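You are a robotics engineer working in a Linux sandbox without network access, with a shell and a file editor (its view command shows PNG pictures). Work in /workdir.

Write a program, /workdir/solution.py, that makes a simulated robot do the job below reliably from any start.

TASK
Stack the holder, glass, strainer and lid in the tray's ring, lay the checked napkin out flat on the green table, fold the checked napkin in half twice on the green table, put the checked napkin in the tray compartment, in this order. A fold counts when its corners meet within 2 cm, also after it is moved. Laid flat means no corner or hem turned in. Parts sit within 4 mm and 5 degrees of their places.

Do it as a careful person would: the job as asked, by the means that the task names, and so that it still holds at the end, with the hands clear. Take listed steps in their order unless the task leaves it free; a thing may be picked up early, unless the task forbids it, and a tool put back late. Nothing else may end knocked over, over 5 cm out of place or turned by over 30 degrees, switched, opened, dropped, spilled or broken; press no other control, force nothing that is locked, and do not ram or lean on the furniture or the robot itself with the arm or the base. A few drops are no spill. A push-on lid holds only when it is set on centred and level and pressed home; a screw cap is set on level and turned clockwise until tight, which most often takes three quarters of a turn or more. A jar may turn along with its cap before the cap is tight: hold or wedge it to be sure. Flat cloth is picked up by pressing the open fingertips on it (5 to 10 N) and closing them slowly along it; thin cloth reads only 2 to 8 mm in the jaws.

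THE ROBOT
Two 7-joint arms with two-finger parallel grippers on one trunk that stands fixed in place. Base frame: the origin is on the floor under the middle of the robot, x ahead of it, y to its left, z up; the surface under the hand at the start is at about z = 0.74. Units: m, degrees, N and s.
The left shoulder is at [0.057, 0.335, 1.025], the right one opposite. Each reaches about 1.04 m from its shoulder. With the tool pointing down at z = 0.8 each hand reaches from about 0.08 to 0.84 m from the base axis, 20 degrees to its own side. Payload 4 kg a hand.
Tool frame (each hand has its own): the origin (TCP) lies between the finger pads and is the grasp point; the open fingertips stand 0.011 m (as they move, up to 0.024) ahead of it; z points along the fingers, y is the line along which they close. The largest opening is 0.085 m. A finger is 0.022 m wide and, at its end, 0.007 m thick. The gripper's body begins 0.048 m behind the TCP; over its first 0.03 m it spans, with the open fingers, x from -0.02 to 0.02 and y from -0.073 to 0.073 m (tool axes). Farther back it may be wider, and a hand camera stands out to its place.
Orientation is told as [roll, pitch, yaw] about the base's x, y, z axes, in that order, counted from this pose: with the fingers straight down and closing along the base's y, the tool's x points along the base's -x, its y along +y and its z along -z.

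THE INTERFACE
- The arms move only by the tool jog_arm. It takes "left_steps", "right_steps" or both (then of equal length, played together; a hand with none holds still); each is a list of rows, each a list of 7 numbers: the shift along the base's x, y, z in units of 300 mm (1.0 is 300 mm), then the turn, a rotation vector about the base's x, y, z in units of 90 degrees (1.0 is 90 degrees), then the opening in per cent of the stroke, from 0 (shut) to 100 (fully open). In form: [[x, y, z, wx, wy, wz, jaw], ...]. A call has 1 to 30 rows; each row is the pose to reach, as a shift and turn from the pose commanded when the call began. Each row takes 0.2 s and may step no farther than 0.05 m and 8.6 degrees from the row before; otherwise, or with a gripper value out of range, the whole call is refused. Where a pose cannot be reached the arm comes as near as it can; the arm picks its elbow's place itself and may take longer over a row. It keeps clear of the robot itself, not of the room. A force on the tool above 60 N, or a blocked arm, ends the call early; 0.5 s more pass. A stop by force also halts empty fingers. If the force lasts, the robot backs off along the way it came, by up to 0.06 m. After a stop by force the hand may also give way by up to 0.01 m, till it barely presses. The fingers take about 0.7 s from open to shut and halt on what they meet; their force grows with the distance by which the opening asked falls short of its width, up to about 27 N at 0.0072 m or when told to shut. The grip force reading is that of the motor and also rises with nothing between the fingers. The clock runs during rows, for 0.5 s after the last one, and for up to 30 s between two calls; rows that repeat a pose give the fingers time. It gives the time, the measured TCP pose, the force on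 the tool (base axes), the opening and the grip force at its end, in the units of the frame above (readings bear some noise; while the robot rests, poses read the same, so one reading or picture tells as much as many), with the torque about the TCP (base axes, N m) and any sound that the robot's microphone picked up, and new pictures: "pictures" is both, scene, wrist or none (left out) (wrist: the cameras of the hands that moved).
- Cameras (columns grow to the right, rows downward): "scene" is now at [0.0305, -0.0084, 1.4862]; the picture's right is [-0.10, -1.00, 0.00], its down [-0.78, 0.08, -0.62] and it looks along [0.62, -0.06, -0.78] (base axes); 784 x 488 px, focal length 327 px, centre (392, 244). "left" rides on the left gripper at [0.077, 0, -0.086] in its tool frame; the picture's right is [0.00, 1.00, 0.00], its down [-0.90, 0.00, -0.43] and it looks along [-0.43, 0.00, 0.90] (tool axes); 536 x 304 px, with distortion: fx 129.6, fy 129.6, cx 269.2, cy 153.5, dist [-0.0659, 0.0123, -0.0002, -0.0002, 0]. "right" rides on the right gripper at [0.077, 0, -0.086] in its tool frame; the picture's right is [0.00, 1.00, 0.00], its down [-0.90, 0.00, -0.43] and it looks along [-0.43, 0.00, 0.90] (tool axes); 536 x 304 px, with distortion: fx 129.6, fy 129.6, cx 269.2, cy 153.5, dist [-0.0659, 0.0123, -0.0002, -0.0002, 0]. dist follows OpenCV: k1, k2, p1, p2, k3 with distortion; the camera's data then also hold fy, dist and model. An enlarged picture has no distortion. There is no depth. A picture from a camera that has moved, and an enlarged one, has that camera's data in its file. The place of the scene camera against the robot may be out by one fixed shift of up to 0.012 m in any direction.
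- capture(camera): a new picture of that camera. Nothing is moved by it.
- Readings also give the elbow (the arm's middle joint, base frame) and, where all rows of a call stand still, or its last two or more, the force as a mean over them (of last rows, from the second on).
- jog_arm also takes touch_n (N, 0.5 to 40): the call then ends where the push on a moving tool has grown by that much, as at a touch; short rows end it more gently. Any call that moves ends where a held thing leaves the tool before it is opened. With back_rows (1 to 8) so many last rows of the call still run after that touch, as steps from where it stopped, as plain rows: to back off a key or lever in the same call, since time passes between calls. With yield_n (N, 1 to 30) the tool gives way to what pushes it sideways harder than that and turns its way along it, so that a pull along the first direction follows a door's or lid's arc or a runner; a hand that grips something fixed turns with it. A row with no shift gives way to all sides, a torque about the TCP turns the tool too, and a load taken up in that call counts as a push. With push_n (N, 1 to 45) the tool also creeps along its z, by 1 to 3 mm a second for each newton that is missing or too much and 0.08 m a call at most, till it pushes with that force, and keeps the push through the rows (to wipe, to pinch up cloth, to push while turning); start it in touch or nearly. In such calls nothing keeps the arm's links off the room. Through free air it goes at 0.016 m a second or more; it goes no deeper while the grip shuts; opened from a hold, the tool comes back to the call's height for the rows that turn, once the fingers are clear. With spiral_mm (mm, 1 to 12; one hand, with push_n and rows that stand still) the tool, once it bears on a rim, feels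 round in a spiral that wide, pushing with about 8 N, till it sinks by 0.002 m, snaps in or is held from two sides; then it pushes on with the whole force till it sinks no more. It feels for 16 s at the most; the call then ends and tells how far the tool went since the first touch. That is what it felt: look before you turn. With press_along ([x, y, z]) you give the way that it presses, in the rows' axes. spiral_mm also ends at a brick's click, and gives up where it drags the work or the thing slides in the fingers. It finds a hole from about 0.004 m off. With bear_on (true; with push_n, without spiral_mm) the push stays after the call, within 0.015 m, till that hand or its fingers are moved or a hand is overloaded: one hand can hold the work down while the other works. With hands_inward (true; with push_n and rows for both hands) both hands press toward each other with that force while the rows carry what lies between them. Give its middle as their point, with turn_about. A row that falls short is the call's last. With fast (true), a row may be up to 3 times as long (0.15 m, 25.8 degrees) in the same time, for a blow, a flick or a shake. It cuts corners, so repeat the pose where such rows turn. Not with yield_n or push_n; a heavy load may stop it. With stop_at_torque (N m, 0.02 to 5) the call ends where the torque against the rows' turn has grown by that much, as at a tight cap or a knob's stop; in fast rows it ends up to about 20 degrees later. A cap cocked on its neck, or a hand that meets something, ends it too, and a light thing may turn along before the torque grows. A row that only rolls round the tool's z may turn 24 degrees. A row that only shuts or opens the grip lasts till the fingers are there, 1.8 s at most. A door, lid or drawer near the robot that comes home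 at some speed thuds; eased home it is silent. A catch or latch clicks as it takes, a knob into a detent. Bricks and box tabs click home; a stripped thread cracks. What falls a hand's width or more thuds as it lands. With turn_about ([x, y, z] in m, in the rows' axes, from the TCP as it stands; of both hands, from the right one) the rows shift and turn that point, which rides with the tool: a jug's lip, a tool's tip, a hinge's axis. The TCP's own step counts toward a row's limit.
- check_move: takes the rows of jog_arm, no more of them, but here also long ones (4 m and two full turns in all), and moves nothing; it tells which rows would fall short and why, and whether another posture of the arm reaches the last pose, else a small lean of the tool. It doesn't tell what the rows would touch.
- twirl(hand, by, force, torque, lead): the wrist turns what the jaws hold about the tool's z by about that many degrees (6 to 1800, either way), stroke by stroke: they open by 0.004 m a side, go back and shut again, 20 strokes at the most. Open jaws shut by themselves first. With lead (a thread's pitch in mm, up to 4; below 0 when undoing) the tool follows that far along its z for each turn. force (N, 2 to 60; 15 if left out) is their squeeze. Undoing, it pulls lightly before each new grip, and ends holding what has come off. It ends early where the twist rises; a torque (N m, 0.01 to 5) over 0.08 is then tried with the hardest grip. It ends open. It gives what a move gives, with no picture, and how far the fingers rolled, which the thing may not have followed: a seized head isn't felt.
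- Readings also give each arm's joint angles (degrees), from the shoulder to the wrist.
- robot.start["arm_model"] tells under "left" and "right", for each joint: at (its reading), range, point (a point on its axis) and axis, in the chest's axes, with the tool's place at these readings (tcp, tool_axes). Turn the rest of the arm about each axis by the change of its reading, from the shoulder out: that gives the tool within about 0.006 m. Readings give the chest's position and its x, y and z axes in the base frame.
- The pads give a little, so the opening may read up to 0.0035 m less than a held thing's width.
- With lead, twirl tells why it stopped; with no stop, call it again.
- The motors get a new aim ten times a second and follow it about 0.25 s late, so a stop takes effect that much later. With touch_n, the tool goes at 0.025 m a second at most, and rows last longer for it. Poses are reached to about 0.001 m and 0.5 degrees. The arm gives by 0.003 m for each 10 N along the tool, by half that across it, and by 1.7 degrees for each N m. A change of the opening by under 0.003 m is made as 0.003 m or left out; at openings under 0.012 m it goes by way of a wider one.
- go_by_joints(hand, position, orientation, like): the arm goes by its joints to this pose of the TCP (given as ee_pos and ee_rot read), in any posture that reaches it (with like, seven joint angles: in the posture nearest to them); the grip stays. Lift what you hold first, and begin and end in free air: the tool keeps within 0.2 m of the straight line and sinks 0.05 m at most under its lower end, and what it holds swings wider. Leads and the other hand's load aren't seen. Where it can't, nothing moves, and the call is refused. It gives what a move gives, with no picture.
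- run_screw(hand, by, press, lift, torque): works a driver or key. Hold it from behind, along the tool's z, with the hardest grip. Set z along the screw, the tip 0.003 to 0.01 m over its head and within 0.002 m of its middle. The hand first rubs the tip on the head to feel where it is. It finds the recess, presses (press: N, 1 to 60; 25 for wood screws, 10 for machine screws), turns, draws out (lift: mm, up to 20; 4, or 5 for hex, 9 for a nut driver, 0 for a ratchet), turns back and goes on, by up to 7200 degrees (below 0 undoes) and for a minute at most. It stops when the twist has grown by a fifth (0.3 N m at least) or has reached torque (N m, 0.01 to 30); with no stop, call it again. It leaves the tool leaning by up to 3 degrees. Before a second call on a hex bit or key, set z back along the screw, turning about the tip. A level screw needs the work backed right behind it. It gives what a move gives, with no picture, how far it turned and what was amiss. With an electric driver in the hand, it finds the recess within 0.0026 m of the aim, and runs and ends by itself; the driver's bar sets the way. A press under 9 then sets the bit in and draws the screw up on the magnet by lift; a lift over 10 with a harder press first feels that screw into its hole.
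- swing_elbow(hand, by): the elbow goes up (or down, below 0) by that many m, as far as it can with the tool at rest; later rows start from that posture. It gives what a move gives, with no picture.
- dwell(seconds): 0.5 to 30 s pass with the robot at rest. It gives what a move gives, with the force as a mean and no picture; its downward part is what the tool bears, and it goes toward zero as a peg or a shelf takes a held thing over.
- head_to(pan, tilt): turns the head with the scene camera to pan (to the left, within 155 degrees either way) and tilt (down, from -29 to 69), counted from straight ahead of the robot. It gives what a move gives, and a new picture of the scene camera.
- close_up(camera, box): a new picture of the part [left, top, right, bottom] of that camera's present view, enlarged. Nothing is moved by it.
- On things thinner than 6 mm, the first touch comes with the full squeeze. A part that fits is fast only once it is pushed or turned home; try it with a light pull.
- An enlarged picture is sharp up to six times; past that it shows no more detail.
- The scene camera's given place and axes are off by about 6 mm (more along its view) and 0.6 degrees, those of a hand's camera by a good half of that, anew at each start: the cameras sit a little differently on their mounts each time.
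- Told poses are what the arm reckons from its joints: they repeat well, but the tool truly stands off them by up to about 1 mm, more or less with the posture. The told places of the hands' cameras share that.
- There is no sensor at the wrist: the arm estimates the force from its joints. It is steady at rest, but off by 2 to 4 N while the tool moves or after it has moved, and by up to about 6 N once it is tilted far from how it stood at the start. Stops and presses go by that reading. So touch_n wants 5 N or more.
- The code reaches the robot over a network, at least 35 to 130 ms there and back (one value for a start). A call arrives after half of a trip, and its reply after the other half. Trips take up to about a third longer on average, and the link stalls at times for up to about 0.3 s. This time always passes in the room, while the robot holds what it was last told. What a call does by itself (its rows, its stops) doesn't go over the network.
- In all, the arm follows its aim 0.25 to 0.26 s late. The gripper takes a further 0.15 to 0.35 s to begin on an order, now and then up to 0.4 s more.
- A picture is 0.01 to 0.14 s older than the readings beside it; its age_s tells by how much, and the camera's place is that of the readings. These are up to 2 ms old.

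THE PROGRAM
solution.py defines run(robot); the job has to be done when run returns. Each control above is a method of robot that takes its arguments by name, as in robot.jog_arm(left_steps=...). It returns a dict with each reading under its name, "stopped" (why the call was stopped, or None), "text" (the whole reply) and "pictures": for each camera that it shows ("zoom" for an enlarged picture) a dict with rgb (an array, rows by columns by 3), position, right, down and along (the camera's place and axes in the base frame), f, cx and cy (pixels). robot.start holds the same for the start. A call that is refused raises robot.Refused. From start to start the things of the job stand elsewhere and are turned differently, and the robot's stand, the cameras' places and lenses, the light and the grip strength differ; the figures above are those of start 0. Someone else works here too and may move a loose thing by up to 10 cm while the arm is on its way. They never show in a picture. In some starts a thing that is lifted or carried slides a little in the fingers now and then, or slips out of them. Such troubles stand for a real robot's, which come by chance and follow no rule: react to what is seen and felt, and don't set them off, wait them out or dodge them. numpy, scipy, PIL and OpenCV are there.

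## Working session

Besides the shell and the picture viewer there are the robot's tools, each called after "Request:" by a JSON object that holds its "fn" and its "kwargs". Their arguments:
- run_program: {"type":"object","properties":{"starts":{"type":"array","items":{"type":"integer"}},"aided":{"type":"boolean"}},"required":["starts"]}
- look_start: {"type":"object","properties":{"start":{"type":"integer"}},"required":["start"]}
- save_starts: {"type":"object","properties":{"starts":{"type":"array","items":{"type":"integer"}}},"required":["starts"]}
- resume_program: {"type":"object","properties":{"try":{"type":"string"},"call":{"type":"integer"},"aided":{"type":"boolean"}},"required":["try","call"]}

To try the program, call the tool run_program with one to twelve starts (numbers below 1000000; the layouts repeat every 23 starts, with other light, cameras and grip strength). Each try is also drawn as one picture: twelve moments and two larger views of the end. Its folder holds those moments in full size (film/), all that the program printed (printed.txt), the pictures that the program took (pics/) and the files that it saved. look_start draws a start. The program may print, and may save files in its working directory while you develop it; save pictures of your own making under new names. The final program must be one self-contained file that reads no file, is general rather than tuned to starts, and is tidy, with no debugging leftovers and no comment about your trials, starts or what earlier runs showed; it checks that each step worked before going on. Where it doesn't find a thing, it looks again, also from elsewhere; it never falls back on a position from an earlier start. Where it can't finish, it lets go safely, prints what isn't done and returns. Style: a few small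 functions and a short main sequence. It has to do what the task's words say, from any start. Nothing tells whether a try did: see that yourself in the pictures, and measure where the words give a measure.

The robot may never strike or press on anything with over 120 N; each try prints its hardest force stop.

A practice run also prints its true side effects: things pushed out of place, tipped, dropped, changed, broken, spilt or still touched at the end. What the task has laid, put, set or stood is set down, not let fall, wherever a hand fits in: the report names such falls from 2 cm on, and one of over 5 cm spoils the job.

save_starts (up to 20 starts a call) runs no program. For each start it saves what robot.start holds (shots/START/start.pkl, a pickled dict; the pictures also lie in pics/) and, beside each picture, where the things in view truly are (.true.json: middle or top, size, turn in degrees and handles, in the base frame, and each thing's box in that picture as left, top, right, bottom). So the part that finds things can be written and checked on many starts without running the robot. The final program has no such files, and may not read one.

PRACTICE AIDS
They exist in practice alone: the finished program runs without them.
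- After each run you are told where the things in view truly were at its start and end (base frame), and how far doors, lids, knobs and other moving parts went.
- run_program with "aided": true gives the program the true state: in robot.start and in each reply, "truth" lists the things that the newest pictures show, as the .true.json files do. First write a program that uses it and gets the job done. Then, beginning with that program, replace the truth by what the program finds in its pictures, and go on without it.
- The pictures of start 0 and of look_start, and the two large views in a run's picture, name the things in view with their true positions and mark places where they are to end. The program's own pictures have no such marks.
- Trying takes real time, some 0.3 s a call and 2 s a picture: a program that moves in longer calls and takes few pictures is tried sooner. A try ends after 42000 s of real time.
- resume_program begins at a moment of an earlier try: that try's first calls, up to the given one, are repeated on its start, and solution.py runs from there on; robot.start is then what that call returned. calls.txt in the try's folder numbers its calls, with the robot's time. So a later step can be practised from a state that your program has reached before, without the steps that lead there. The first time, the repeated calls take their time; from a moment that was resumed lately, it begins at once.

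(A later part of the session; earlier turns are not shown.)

```bash
cd /workdir/src; cat see.py
```

```text
# ---------------------------------------------------------------- cameras

CAMERAS = ("scene", *HANDS)


class View:
    """A picture with its camera. Colours are scaled so that the table reads (1, 1, 1)."""

    def __init__(self, picture, green, fix=np.zeros(6)):
        image = (picture["rgb"].astype(np.float32) + 3) / np.float32(green)
        # Where red is overexposed, it is at least as strong as on white cloth.
        image[..., 0] = np.maximum(image[..., 0], 1.27 * image[..., 1] * (picture["rgb"][..., 0] > 250))
        image = cv2.GaussianBlur(image, (0, 0), 0.7)
        table = image[(np.abs(redness(image)) < 0.07) & (np.abs(blueness(image)) < 0.07)]
        self.image = image / (np.median(table[:, 1]) if len(table) > 500 else np.float32(1))
        self.told = np.array(picture["position"]), np.array([picture[k] for k in ("right", "down", "along")]).T
        self.f, self.middle = picture["f"], np.array([picture["cx"], picture["cy"]])
        self.correct(fix)

    def correct(self, fix):
        """Applies the error of the camera's mount: a shift and a turn in its own axes."""
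        position, axes = self.told
        self.fix = fix
        self.position = position + axes @ fix[:3]
        self.axes = axes @ Rotation.from_rotvec(fix[3:]).as_matrix()

    def scale(self, point):
        """Pixels to a metre at this point."""
        return self.f / norm(point - self.position)

    def project(self, points):
        q = (points - self.position) @ self.axes
        return self.middle + self.f * q[..., :2] / np.maximum(q[..., 2:], 1e-3)

    def onto(self, pixels, z):
        q = (pixels - self.middle) / self.f
        rays = q @ self.axes[:, :2].T + self.axes[:, 2]
        return self.position + rays * (z - self.position[2]) / rays[..., 2:]

    def sample(self, pixels, image=None):
        """Colours at these pixels; NaN outside the picture."""
        image = self.image if image is None else image
        flat = np.float32(pixels).reshape(-1, 2)
        grid = np.resize(flat, (len(flat) // 1024 + 1, 1024, 2))
        values = cv2.remap(image, grid, None, cv2.INTER_LINEAR, borderValue=(np.nan,) * 4)
        return values.reshape(-1, *image.shape[2:])[:len(flat)].reshape(pixels.shape[:-1] + image.shape[2:])

    def across(self, points, tangents):
        """Pixels of points on a line, and the line's normals in the picture."""
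        pixels = self.project(points)
        along = unit(self.project(points + 1e-4 * tangents) - pixels)
        return pixels, np.stack([-along[..., 1], along[..., 0]], -1)


class Eyes:
    """Takes enlarged pictures with the scene camera and the hands' cameras."""

    def __init__(self, robot, arms):
        self.robot, self.arms = robot, arms
        self.raw = dict(robot.start["pictures"])
        self.poses = {h: arms.pose(h) for h in HANDS}
        self.green = dict.fromkeys(CAMERAS)
        self.fix = dict.fromkeys(CAMERAS, np.zeros(6))

    def picture(self, camera, point=None, half=None):
        """The whole view, or the part that shows half (m) to every side of point."""
        raw = self.raw[camera]
        size = np.array(raw["rgb"].shape[1::-1])
        middle, span = size / 2, size / 2
        if point is not None:
            if camera in HANDS:
                (p0, axes0), (p, axes) = self.poses[camera], self.arms.pose(camera)
                point = p0 + axes0 @ axes.T @ (point - p)
            view = View(raw, (1, 1, 1), self.fix[camera])
            span = span * min(1, half * view.f / max(0.05, (point - view.position) @ view.axes[:, 2]) / span[1])
            middle = np.clip(view.project(point), span, size - span)
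        box = [int(round(v)) for v in (*(middle - span), *(middle + span))]
        return self.robot.close_up(camera=camera, box=box)["pictures"]["zoom"]

    def look(self, camera, point=None, half=None):
        picture = self.picture(camera, point, half)
        if self.green[camera] is None:
            self.green[camera] = table_green(picture if point is None else self.picture(camera))
        return View(picture, self.green[camera], self.fix[camera])

    def both(self, point, half=0.075):
        return [self.look("scene", point, half + 0.025), self.look("left", point, half)]

    def calibrate(self, hand):
        """Measures how a hand's camera sits on its mount; tells whether that worked."""
        position, axes = self.arms.pose(hand)
        fix = fit_fingers(View(self.picture(hand, position, 0.036), (128, 128, 128)), position, axes)
        if fix is not None:
            self.fix[hand] = fix
        return fix is not None

    def shift_scene(self, shift):
        """Corrects the scene camera's place by a shift in the base frame."""
        self.fix["scene"] = self.fix["scene"] + np.append(shift @ View(self.raw["scene"], (1, 1, 1)).axes, np.zeros(3))

    def turn_head(self, pan, tilt):
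        self.arms.state = self.robot.head_to(pan=pan, tilt=tilt)
        self.raw["scene"] = self.arms.state["pictures"]["scene"]


def redness(colour):
    return np.log(colour[..., 0] / colour[..., 1])


def blueness(colour):
    return np.log(colour[..., 2] / colour[..., 1])


def table_green(picture):
    """The commonest colour at table height in front of the robot. A hand's own fingers are left out."""
    view = View(picture, (1, 1, 1))
    upper = picture["rgb"][:int(0.55 * len(picture["rgb"]))] + np.float32(3)
    colours = view.sample(view.project(plan_grid(0.005)), upper).reshape(-1, 3)
    colours = colours[(colours[:, 1] > 45) & (redness(colours) < 0.05) & (blueness(colours) < -0.05)]
    if len(colours) < 300:
        raise Trouble("the green table is not in view")
    return np.median(colours, 0)


def plan_grid(cell, z=TABLE, low=(0.25, -0.8), high=(1.05, 0.8)):
    x, y = np.meshgrid(np.arange(low[0], high[0], cell), np.arange(low[1], high[1], cell), indexing="ij")
    return np.stack([x, y, np.full_like(x, z)], -1)


def peak(profiles, offsets):
    """Where each profile is highest, between its samples, and how high."""
    profiles = np.nan_to_num(profiles)
    best = profiles[:, 1:-1].argmax(1) + 1
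    a, b, c = (profiles[np.arange(len(best)), best + k] for k in (-1, 0, 1))
    shift = np.clip(0.5 * (a - c) / np.minimum(a - 2 * b + c, -1e-9), -1, 1)
    return offsets[best] + shift * (offsets[1] - offsets[0]), b


PAD_EDGES = np.array([[(9.5, 47, 10.2), (9.5, 43.5, 10.2)], [(5, 42.6, 11.5), (-5, 42.6, 11.5)],
                      [(-11, 42.6, 2), (-11, 42.6, -20)], [(11, 44.1, -20), (11, 44.1, 2)]]) / 1000


def fit_fingers(view, position, axes):
    """The error of a hand camera's mount, by the edges of the wide open fingers; None if they are not clear."""
    lines = position + np.concatenate([PAD_EDGES, PAD_EDGES[:, ::-1] * [1, -1, 1]]) @ axes.T
    points = np.linspace(lines[:, 0], lines[:, 1], 8, axis=1).reshape(-1, 3)
    normals = view.across(points, np.repeat(unit(lines[:, 1] - lines[:, 0]), 8, 0))[1]
    shifts = np.mgrid[-9:9:0.5, -9:9:0.5, -18:18].reshape(3, -1).T / 1000
    pixels, light = view.project(points - (shifts @ view.axes.T)[:, None]), np.log(view.image).mean(2)
    contrast = np.nan_to_num(view.sample(pixels + 2.5 * normals, light) - view.sample(pixels - 2.5 * normals, light))
    fix = np.append(shifts[np.clip(contrast, -0.5, 0.5).mean(1).argmax()], np.zeros(3))

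    def misfit(fix):
        view.correct(fix)
        errors = ((view.project(points) - found) * normals).sum(1) * (strength > 0.01)
        return np.append(errors, fix / [0.002, 0.002, 0.004, 0.005, 0.005, 0.005])

    offsets = np.arange(-3.5, 3.6, 0.5)
    for _ in range(3):
        view.correct(fix)
        pixels = view.project(points)
        colours = view.sample(pixels[:, None] + normals[:, None] * offsets[:, None])
        offset, strength = peak(norm(np.gradient(colours, axis=1)), offsets)
        found = pixels + normals * offset[:, None]
        fix = least_squares(misfit, fix, loss="soft_l1", x_scale=0.003).x
    return fix if np.mean((np.abs(misfit(fix)[:-6]) < 0.6) & (strength > 0.01)) > 0.6 else None


# ---------------------------------------------------------------- the tray

TRAY_SIZE = np.array([0.336, 0.236, 0.02])
RING_PLACE = np.array([0.11, 0, 0.006])
COMPARTMENT, COMPARTMENT_SIZE = np.array([-0.052, 0, 0]), np.array([0.22, 0.216, 1])


def spot_tray(view):
    """Rough (x, y, yaw) of a wooden rectangle with green all round it."""
    cell = 0.005
    grid = plan_grid(cell, TABLE + 0.01)
    red = np.nan_to_num(redness(view.sample(view.project(grid))), nan=0.3)
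    wood, green = np.float32(np.abs(red - 0.52) < 0.15), np.float32(np.abs(red) < 0.15)
    offsets = plan_grid(cell, 0, (-0.25, -0.25), (0.251, 0.251))
    best = 0, None
    for yaw in range(-90, 90, 3):
        out = (np.abs(offsets @ turn(UP, yaw)) - TRAY_SIZE / 2)[..., :2].max(-1)
        inside, around = np.float32((out < -0.005) & (out > -0.05)), np.float32((out > 0.008) & (out < 0.025))
        score = cv2.filter2D(wood, -1, inside / inside.sum()) * cv2.filter2D(green, -1, around / around.sum())
        if score.max() > best[0]:
            best = score.max(), np.array([*grid.reshape(-1, 3)[score.argmax(), :2], yaw])
    return best[1] if best[0] > 0.45 else None


def tray_outline(tray, view):
    """Points on the tray's outline as seen from this camera, in the tray's frame, with their outward directions."""
    eye = (view.position - [tray[0], tray[1], TABLE]) @ turn(UP, tray[2])
    points, outward = [], []
    for out in np.array([[1.0, 0, 0], [0, 1, 0], [-1, 0, 0], [0, -1, 0]]):
        side = np.cross(UP, out)
        reach, half = abs(out @ TRAY_SIZE) / 2, abs(side @ TRAY_SIZE) / 2 - 0.015
        height = 0 if eye @ out > reach else TRAY_SIZE[2]
        points += [out * reach + side * t + UP * height for t in np.linspace(-half, half, 40)]
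        outward += [out] * 40
    return np.array(points), np.array(outward)


def on_tray(tray, points):
    return points @ turn(UP, tray[2]).T + [tray[0], tray[1], TABLE]


def tray_edges(tray, view, reach):
    """Finds the step from wood to green within reach of the expected outline."""
    points, outward = tray_outline(tray, view)
    pixels, normals = view.across(on_tray(tray, points), leftward(outward) @ turn(UP, tray[2]).T)
    span = max(4.0, reach * view.scale(on_tray(tray, np.zeros(3))))
    offsets = np.arange(-span, span, 0.5)
    colour = view.sample(pixels[:, None] + normals[:, None] * offsets[:, None])
    beyond = view.sample(pixels[:, None] + normals[:, None] * (offsets[:, None] + 4))
    fall = -np.gradient(colour[..., 0] - colour[..., 1], axis=1) * (np.abs(redness(beyond)) < 0.17)
    offset, strength = peak(fall, offsets)
    good = strength > 0.02
    return points[good], (pixels + normals * offset[:, None])[good], normals[good]


def fit_tray(view, known=None):
    """The tray's (x, y, yaw) and the error of the camera's mount; None if the tray is not clear.

    With a known tray the mount is fitted to the tray's outline, otherwise the tray itself.
    """
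    guess = spot_tray(view)
    if guess is None:
        return None
    start = np.append(guess if known is None else known, view.fix)
    slack = np.array([0.05, 0.05, 10, 0, 0, 0, 0, 0, 0] if known is None else [0, 0, 0, 0.008, 0.008, 0.016, 0.008, 0.008, 0.008])
    guess[2] = start[2] + wrap(2 * (guess[2] - start[2])) / 2

    def misfit(change):
        x = start + slack * change
        view.correct(x[3:])
        return np.append(((view.project(on_tray(x, points)) - pixels) * normals).sum(1), change)

    change = np.zeros(9)
    for reach in (0.018, 0.006, 0.003, 0.003):
        points, pixels, normals = tray_edges(guess, view, reach)
        if len(points) < 50:
            return None
        change = least_squares(misfit, change, loss="soft_l1").x
        errors, guess = np.abs(misfit(change)), start + slack * change
    return (guess[:3], guess[3:]) if np.median(errors) < 1.7 and np.abs(change).max() < 4 else None


def tray_support(tray, view):
    """How many points of the tray's outline show where they should."""
    points, pixels, normals = tray_edges(tray, view, 0.004)
    return (np.abs(((view.project(on_tray(tray, points)) - pixels) * normals).sum(1)) < 1.5).sum()


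def tray_now(eyes, tray):
    """The tray's (x, y, yaw) if it shows clearly better in a new place nearby, else the known one."""
    view = eyes.look("scene", on_tray(tray, np.zeros(3)), 0.28)
    seen = fit_tray(view)
    if seen:
        change = np.append(seen[0][:2] - tray[:2], wrap(2 * (seen[0][2] - tray[2])) / 2)
        if norm(change[:2]) < 0.13 and abs(change[2]) < 35 and tray_support(tray + change, view) > tray_support(tray, view) + 30:
            return tray + change
    return tray


def measure_tray(arms, eyes):
    """Calibrates the hands' cameras, measures the tray with one of them and calibrates the scene camera by it."""
    rough = spot_tray(eyes.look("scene"))
    if rough is None:
        return None
    middle = on_tray(rough, np.zeros(3))
    scene = eyes.look("scene", middle, 0.22)
    yaw = -90 if arms.state["left_joint angles"][6] < 0 else -270
    arms.travel({"left": aloft("left", middle + 0.03 * towards(yaw), tool(yaw), 0.93),
                 "right": aloft("right", middle + [0, -0.5, 0], tool(-270), 0.9)}, jaw=100)
    close = all(eyes.calibrate(hand) for hand in HANDS) and fit_tray(eyes.look("left", middle, 0.2))
    both = close and fit_tray(scene, close[0])
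    if not both:
        return None
    tray, eyes.fix["scene"] = both
    return tray


def survey(arms, eyes):
    """Gives the tray's (x, y, yaw), looking again with the hands aside and the head turned if need be."""
    for pan in (0, 25, -25, 0):
        tray = measure_tray(arms, eyes)
        if tray is not None:
            return tray
        arms.travel({"left": (np.array([0.42, 0.55, 1.0]), tool(-90 if pan else -270)),
                     "right": (np.array([0.42, -0.55, 1.0]), tool(-255))})
        eyes.turn_head(pan, 50)
    raise Trouble("the tray is not to be seen")
```

```bash
cd /workdir/src; cat stack.py
```

```text
# ---------------------------------------------------------------- stacking

CRUISE = 0.90
LOOKOUTS = [(0.02, 0.23), (0.02, 0), (0, 0.4), (0.18, 0.15), (-0.12, 0.23), (0, -0.23)]
LIKELY, SURE = 0.2, 0.28


def hand_points(position, axes, width):
    """Points on the outside of the gripper and its camera."""
    tip, half = fingertips(width), width / 2
    slices = [(0.011, half + 0.007, tip), (0.011, half + 0.012, tip - 0.018), (0.012, half + 0.024, tip - 0.036),
              (0.02, half + 0.031, -0.048), (0.02, 0.073, -0.078), (0.04, 0.06, -0.11), (0.045, 0.045, -0.16)]
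    points = [(i * x, j * y, z) for x, y, z in slices for i in (-1, 0, 1) for j in (-1, 1)]
    points += [(i * 0.011, j * half, tip) for i in (-1, 1) for j in (-1, 1)]
    points += [(i * 0.02, j, -0.048) for i in (-1, 0, 1) for j in (-0.02, 0, 0.02)]
    points += [(i * x, j, z) for i in (-1, 1) for x, z in ((0.06, -0.07), (0.095, -0.085)) for j in (-0.022, 0.022)]
    return position + np.array(points) @ axes.T


def clearance(position, axes, width, things):
    points = hand_points(position, axes, width)
    return min([thing.gap(points) for thing in things] + [points[:, 2].min() - TABLE + 0.005])


def wall_gap(tray, points):
    """Distance from the nearest of these points to the tray's walls."""
    local = (points - on_tray(tray, np.zeros(3))) @ turn(UP, tray[2])
    walls = [np.abs((np.abs(local - middle) - size / 2)[:, :2].max(1)) for middle, size in
             ((0, TRAY_SIZE - 0.007), (COMPARTMENT, COMPARTMENT_SIZE + 0.007))]
    return np.maximum(np.minimum(*walls) - 0.008, local[:, 2] - TRAY_SIZE[2]).min()


def opening(hold, play=0.024):
    return min(STROKE, hold.width + play)


def grip_at(part, axes, hold):
    """Where the TCP has to be to hold the part."""
    return part.foot + part.axis * hold.height - axes[:, 2] * (fingertips(hold.width) - hold.depth)


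def above(position, axes):
    """The point at cruising height from which the fingers come in along their own line."""
    return position - axes[:, 2] * max(0.05, (CRUISE - position[2]) / -axes[2, 2])


def turn_between(axes, other):
    return np.degrees(Rotation.from_matrix(axes @ other.T).magnitude())


def cheapest(options):
    return min(options, key=lambda option: option[0], default=(np.inf, None))


def carried(part, foot, spin):
    """The turn that stands the part upright and then spins it, and the part standing on foot after that."""
    rotation = turn(UP, spin) @ align(part.axis, UP)
    return rotation, Sighting(part.shape, foot, UP, handle=None if part.handle is None else rotation @ part.handle)


def laid_down(shape, place, tilt, way):
    """The part on the tray's floor at place, its top leaning this way by tilt."""
    axis = turn(leftward(way), tilt) @ UP
    return Sighting(shape, level(place - axis * shape.height / 2) + UP * (FLOOR - shape.lowest(axis)), axis)


class Planner:
    """Chooses how the left hand takes a part and puts it down: clear of the others, and unlike the grips that missed."""

    def __init__(self, tray, stack, others, missed):
        self.tray, self.stack, self.others, self.missed = tray, stack, others, missed

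    def grips(self, part, hold, pitch, now):
        """Yields (cost, tool axes) for the ways in which the fingers get at the part at this angle to its axis."""
        for yaw in np.arange(0, 360, 10) + heading(align(part.axis, UP) @ now[:, 1]) - 90:
            axes = align(UP, part.axis) @ tool(yaw, pitch)
            position, lean = grip_at(part, axes, hold), angle(axes[:, 2], -UP)
            if lean < 50 and reachable("left", position, axes) and reachable("left", above(position, axes), axes):
                path = [position - back * axes[:, 2] for back in (0, 0.025, 0.05)]
                room = min(min(clearance(p, axes, opening(hold), self.others),
                               part.handle_gap(hand_points(p, axes, hold.width)) + 0.004) for p in path)
                cost = 0.5 * max(0, lean - 20) + 0.05 * abs(twist("left", position, axes)) + 0.15 * turn_between(axes, now)
                cost += 9000 * max(0, 0.005 - wall_gap(self.tray, hand_points(position, axes, opening(hold))))
                cost += 150 * sum(turn_between(axes, other) < 16 for other in self.missed)
                if room > 0.002:
                    yield cost + 6000 * max(0, 0.014 - room), axes

    def placing(self, part, axes, seat):
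        """The least awkward spin with which the hand can stand the part on seat, and its cost."""
        best, hold = (np.inf, None), part.shape.hold
        for spin in np.arange(0, 360, 10) + bearing("left", seat) - 180 - yaw_of(align(part.axis, UP) @ axes):
            rotation, placed = carried(part, seat, spin)
            position, there = grip_at(placed, rotation @ axes, hold), rotation @ axes
            cost = 0.3 * abs(twist("left", position, there))
            if placed.handle is not None:
                outward = placed.handle @ towards(self.tray[2])
                cost += 200 * max(0, outward - 0.8, -0.4 - outward)
            if cost < best[0] and reachable("left", position + 0.06 * UP, there):
                room = clearance(position, there, hold.width + 0.012, self.stack)
                best = cheapest([best, (cost + 6000 * max(0, 0.008 - room), spin)])
        return best

    def stacking(self, part, seat, now):
        """Tool axes with which the part can be both taken and stacked, and their cost."""
        options = [(cost + abs(pitch), axes) for pitch in (15, 20, 25, 30, 40, 50, 55, -15, -30, -45, -55)
                   for cost, axes in self.grips(part, part.shape.hold, pitch, now)]
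        best = np.inf, None
        for cost, axes in sorted(options, key=lambda option: option[0]):
            if cost < best[0]:
                best = cheapest([best, (cost + self.placing(part, axes, seat)[0], axes)])
        return best

    def turning(self, part, seat, now):
        """How to take a part that lies badly and lay it better in the empty compartment.

        Gives the cost, and the tool axes for taking it, those for laying it, and the part as laid.
        """
        shape, place, options = part.shape, on_tray(self.tray, COMPARTMENT), []
        takes = {pitch: cheapest((cost + 60 * abs(axes[2, 1]), axes) for cost, axes in self.grips(part, shape.waist, pitch, now))
                 for pitch in range(-180, 180, 15)}
        for tilt, aside in product(shape.leave, (-135, -105, -75, 75, 105, 135)):
            if tilt < max(91, angle(part.axis, UP) - 30):
                way = towards(bearing("left", place) + aside)
                laid, rested = laid_down(shape, place, tilt, way), laid_down(shape, place, shape.lying[0] * (tilt > 70), way)
                after = tilt + min(200, self.stacking(rested, seat, now)[0])
                options += [(cost + more + after + 60 * abs(there[2, 1]), (axes, there, laid))
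                            for pitch, (cost, axes) in takes.items() if axes is not None
                            for more, there in self.grips(laid, shape.waist, pitch, axes)
                            if part.handle is None or (there @ axes.T @ part.handle)[2] > -0.3]
        return cheapest(options)


def near_line(point, a, b, distance=0.11):
    point, a, b = level(point), level(a), level(b)
    t = np.clip((point - a) @ (b - a) / ((b - a) @ (b - a) + 1e-9), 0, 1)
    return norm(a + t * (b - a) - point) < distance


class Stacker:
    """Builds the stack with the left hand."""

    def __init__(self, arms, eyes, tray):
        self.arms, self.eyes, self.tray = arms, eyes, tray
        self.stack, self.loose, self.missed, self.turning = [], {}, [], None

    def seat(self, shape):
        return level(self.stack[0].foot + self.stack[-1].foot) / 2 + UP * (FLOOR + shape.seat)

    def rise(self):
        position, axes = self.arms.pose("left")
        height = max([CRUISE] + [part.top[2] + 0.05 for part in self.stack])
        if position[2] < height - 0.003:
            back = position - 0.03 * axes[:, 2]
            self.arms.go({"left": [(back,), (level(back) + UP * max(height, back[2]),)]})

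    def find_ring(self):
        """Looks closely at either end of the tray for the ring, which is the bottom of the stack."""
        for end in (0, 180, 0, 180):
            tray = self.tray + [0, 0, end]
            place = on_tray(tray, RING_PLACE)
            axes = tool(bearing("left", place) - 180, 15)
            self.rise()
            self.arms.travel({"left": (place - 0.09 * axes[:, 2], axes)})
            views = [self.eyes.look("left", place, 0.075)]
            ring = measure(Sighting(RING, place, UP), views, np.diag([0.003, 0.003, 0.0001]), 0.002 * np.eye(3)[:2])
            if ring.score > 0.45:
                self.eyes.shift_scene(level(ring.foot - place))
                self.tray, self.stack = tray + level(ring.foot - place), [ring]
                return
            if end:
                self.rise()
                self.tray = survey(self.arms, self.eyes)
        raise Trouble("the tray's ring is not to be seen")

    def follow_tray(self):
        """Looks whether the tray has been moved, and if so reckons with the stack in its new place."""
        tray = tray_now(self.eyes, self.tray)
        shift = on_tray(tray, RING_PLACE) - on_tray(self.tray, RING_PLACE)
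        if norm(shift) > 0.006:
            self.tray = tray
            self.stack = [Sighting(part.shape, part.foot + shift, UP, part.score, part.handle) for part in self.stack]

    def others(self, shape):
        return [part for other, part in self.loose.items() if other is not shape] + self.stack

    def look_around(self, around, half):
        """Notes the loose parts that show near this point and are not known yet."""
        views, wanted = self.eyes.both(around, half), PARTS[len(self.stack) - 1:]
        for shape in wanted[::-1]:
            if shape not in self.loose:
                part = spot(shape, views, around, 1.7 * half, None, self.others(shape))
                if part.score > (0.8 * LIKELY if shape is wanted[0] else SURE):
                    self.loose[shape] = part

    def find(self, shape, lookouts):
        """Looks from one lookout after another, beside the tray and over it, until the part is seen."""
        for _ in LOOKOUTS:
            if shape not in self.loose:
                around = np.append(self.tray[:2] + next(lookouts), TABLE + 0.04)
                self.rise()
                self.arms.travel({"left": aloft("left", around + 0.03 * towards(-270), tool(-270), 0.96)})
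                self.look_around(around, 0.17)
        if shape not in self.loose:
            raise Trouble(f"the {shape.name} is not to be seen")
        return self.loose[shape]

    def planner(self, shape):
        return Planner(self.tray, self.stack, self.others(shape), self.missed)

    def choose_grip(self, part):
        """The hold and tool axes to stack the part with, else to turn it over with, else only to look at it from."""
        planner, seat, now = self.planner(part.shape), self.seat(part.shape), self.arms.pose("left")[1]
        cost, axes = planner.stacking(part, seat, now)
        if cost > 200:
            detour, self.turning = planner.turning(part, seat, now)
            if detour < cost + 30:
                return part.shape.waist, self.turning[0]
        if axes is not None:
            return part.shape.hold, axes
        return None, within_reach("left", part.middle + 0.15 * UP, tool(bearing("left", part.middle) - 180))

    def approach(self, shape):
        """Brings the open fingers right over the part, looking until it is where it was thought to be."""
        checked, lookouts = False, cycle(LOOKOUTS)
        for tries in range(14):
            part, (here, now) = self.find(shape, lookouts), self.arms.pose("left")
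            hold, axes = self.choose_grip(part)
            position = grip_at(part, axes, hold or shape.hold)
            ready = position - axes[:, 2] * (hold.back if hold else 0.12)
            if hold and checked and norm(here - ready) < 0.006 + 0.001 * tries and turn_between(axes, now) < 4 + tries:
                return part, hold, axes
            if norm(np.cross(here - ready, axes[:, 2])) > 0.03 or turn_between(axes, now) > 25:
                self.rise()
                ready = above(position, axes)
            self.arms.travel({"left": (ready, axes)}, jaw=100 * opening(hold or shape.hold) / STROKE)
            seen = self.loose[shape] = spot(shape, self.eyes.both(part.middle), part.middle, 0.06, part, self.stack)
            checked = seen.score > SURE or seen.score > LIKELY and seen.near(part)
            if seen.score < LIKELY:
                self.loose.clear()
        raise Trouble(f"the hand finds no way to take the {shape.name}")

    def pick(self, part, hold, axes):
        """Takes the part; tells whether that worked."""
        position = grip_at(part, axes, hold)
        self.arms.move("left", position - hold.back * axes[:, 2], axes)
        if self.arms.move("left", position, axes, touch_n=8):
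            return False
        self.arms.move("left", jaw=0)
        return abs(self.arms.width("left") - hold.width + 0.0007) < 0.003

    def turn_over(self, part):
        """Carries the held part to the tray's empty compartment and lays it down there as planned."""
        (position, _), (_, axes, laid) = self.arms.pose("left"), self.turning
        goal = grip_at(laid, axes, part.shape.waist)
        tops = [other.top[2] + 0.065 for other in self.others(part.shape) if near_line(other.middle, position, goal)]
        height = max([position[2] + 0.055, goal[2] + 0.055, *tops])
        self.arms.move("left", level(position) + UP * height)
        self.arms.travel({"left": (level(goal) + UP * height, axes)})
        self.arms.move("left", goal + 0.015 * UP, axes)
        self.arms.move("left", goal - 0.01 * UP, step=0.004, touch_n=6)

    def place(self, part):
        """Carries the held part to the stack and stands it on its seat, else back where it was; tells if it got home."""
        arms, shape, seat = self.arms, part.shape, self.seat(part.shape)
        position, axes = arms.pose("left")
        spin = self.planner(shape).placing(part, axes, seat)[1]
        if spin is None:
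            return False
        over = level(seat) + UP * (self.stack[-1].top[2] + 0.018)
        rotation, placed = carried(part, over, spin)
        bottom, away = part.foot[2] + shape.lowest(part.axis), level(part.foot - over)
        low = max([bottom + 0.03, over[2] * (norm(away) < 0.18)] +
                  [other.top[2] + 0.02 for other in self.others(shape)[:-len(self.stack)] if near_line(other.middle, part.foot, over)])
        goal = over + rotation @ (position - part.foot)
        high = goal + UP * max(0, low - over[2])
        way = [(position + UP * (low - bottom), axes), (high + unit(away) * min(0.1, norm(away)), rotation @ axes),
               (high, rotation @ axes), (goal, rotation @ axes)]
        arms.move("left", *way[0], step=0.015)
        arms.travel({"left": way[1]})
        arms.go({"left": way[2:]})
        if any(self.line_up(placed) and self.lower(placed) for _ in range(3)):
            return True
        arms.go({"left": way[:0:-1]})
        arms.travel({"left": way[0]})
        arms.move("left", position - 0.01 * UP, step=0.004, touch_n=6)
        return False

    def line_up(self, placed):
        """Looks how the part sits in the fingers and brings it upright to where it should be; tells if that worked."""
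        shape, over = placed.shape, placed.foot
        for doubt in (1, 1, 2, 1):
            if self.arms.width("left") < shape.hold.width - 0.012:
                raise Slipped(f"the {shape.name} has slipped out")
            position, axes = self.arms.pose("left")
            shift = doubt * np.array([0.006 * axes[:, 0], 0.0015 * axes[:, 1], 0.006 * axes[:, 2]])
            swivel = doubt * np.array([0.03 * axes[:, 0], 0.17 * axes[:, 1]])
            part = measure(placed, self.eyes.both(placed.middle), shift, swivel)
            if part.score > 0.23:
                rotation = align(part.axis, UP) if angle(part.axis, UP) > 2 else np.eye(3)
                pivot = part.foot + part.axis * shape.height * 0.75
                self.arms.move("left", over + UP * shape.height * 0.75 + rotation @ (position - pivot), rotation @ axes)
                if norm(level(part.foot - over)) < 0.003 and angle(part.axis, UP) < 3:
                    return True
        return False

    def lower(self, part):
        """Lowers the part until it touches, feeling for the ring if need be; tells whether it got home."""
        position = self.arms.pose("left")[0]
        home = position + UP * (FLOOR + part.shape.seat - part.foot[2])
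        self.arms.move("left", position - 0.008 * UP)
        self.arms.move("left", home - 0.008 * UP, step=0.003, touch_n=6)
        if part.shape is HOLDER and 0.004 < self.arms.pose("left")[0][2] - home[2] < 0.012:
            self.arms.go({"left": [()] * 3}, push_n=8, press_along=[0, 0, -1], spiral_mm=3)
        if self.arms.pose("left")[0][2] - home[2] < 0.0045:
            return True
        self.arms.move("left", position)
        return False

    def release(self, hold):
        self.arms.move("left", jaw=100 * opening(hold, 0.018) / STROKE)
        position, axes = self.arms.pose("left")
        self.arms.move("left", position - axes[:, 2] * (hold.back + 0.023))

    def seated(self, shape, felt):
        """Looks for the part that was let go, and counts it to the stack if it sits right, as the hand may have felt."""
        meant = Sighting(shape, self.seat(shape), UP)
        self.loose.pop(shape, None)
        below = level(self.arms.pose("left")[0]) + UP * (TABLE + 0.04)
        if norm(level(below - meant.foot)) < 0.1:
            part = measure(meant, self.eyes.both(meant.middle), 0.003 * np.eye(3), 0.04 * np.eye(3)[:2])
            aside, high = norm(level(part.middle - meant.middle)), abs(part.middle[2] - meant.middle[2])
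            if part.score > (0.23 if felt else 0.32) and aside < 0.003 and high < 0.003 and angle(part.axis, UP) < 6.5:
                self.stack.append(Sighting(shape, part.middle - UP * shape.height / 2, UP, part.score, part.handle))
                return True
            if part.score > 0.32:
                self.loose[shape] = part
                return False
        self.rise()
        self.look_around(below, 0.14)
        return False

    def add(self, shape):
        for _ in range(10):
            part, hold, axes = self.approach(shape)
            self.missed.append(axes)
            felt = False
            with suppress(Slipped):
                if self.pick(part, hold, axes):
                    self.missed.clear()
                    self.follow_tray()
                    felt = self.place(part) if hold is shape.hold else self.turn_over(part)
            self.release(hold)
            self.follow_tray()
            if self.seated(shape, felt):
                return
        raise Trouble(f"the {shape.name} is not on the stack")

    def build(self):
        self.find_ring()
        for shape in PARTS:
            self.add(shape)
        self.rise()

    def check(self):
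        """Looks once more whether the lid is on top of the stack."""
        self.follow_tray()
        lid = self.stack[-1]
        seen = measure(lid, [self.eyes.look("scene", lid.middle, 0.1)], np.diag([0.003, 0.003, 0.001]), 0.05 * np.eye(3)[:2])
        if seen.score < 0.26 or norm(seen.top - lid.top) > 0.006:
            raise Trouble("the stack does not stand as it was built")
```

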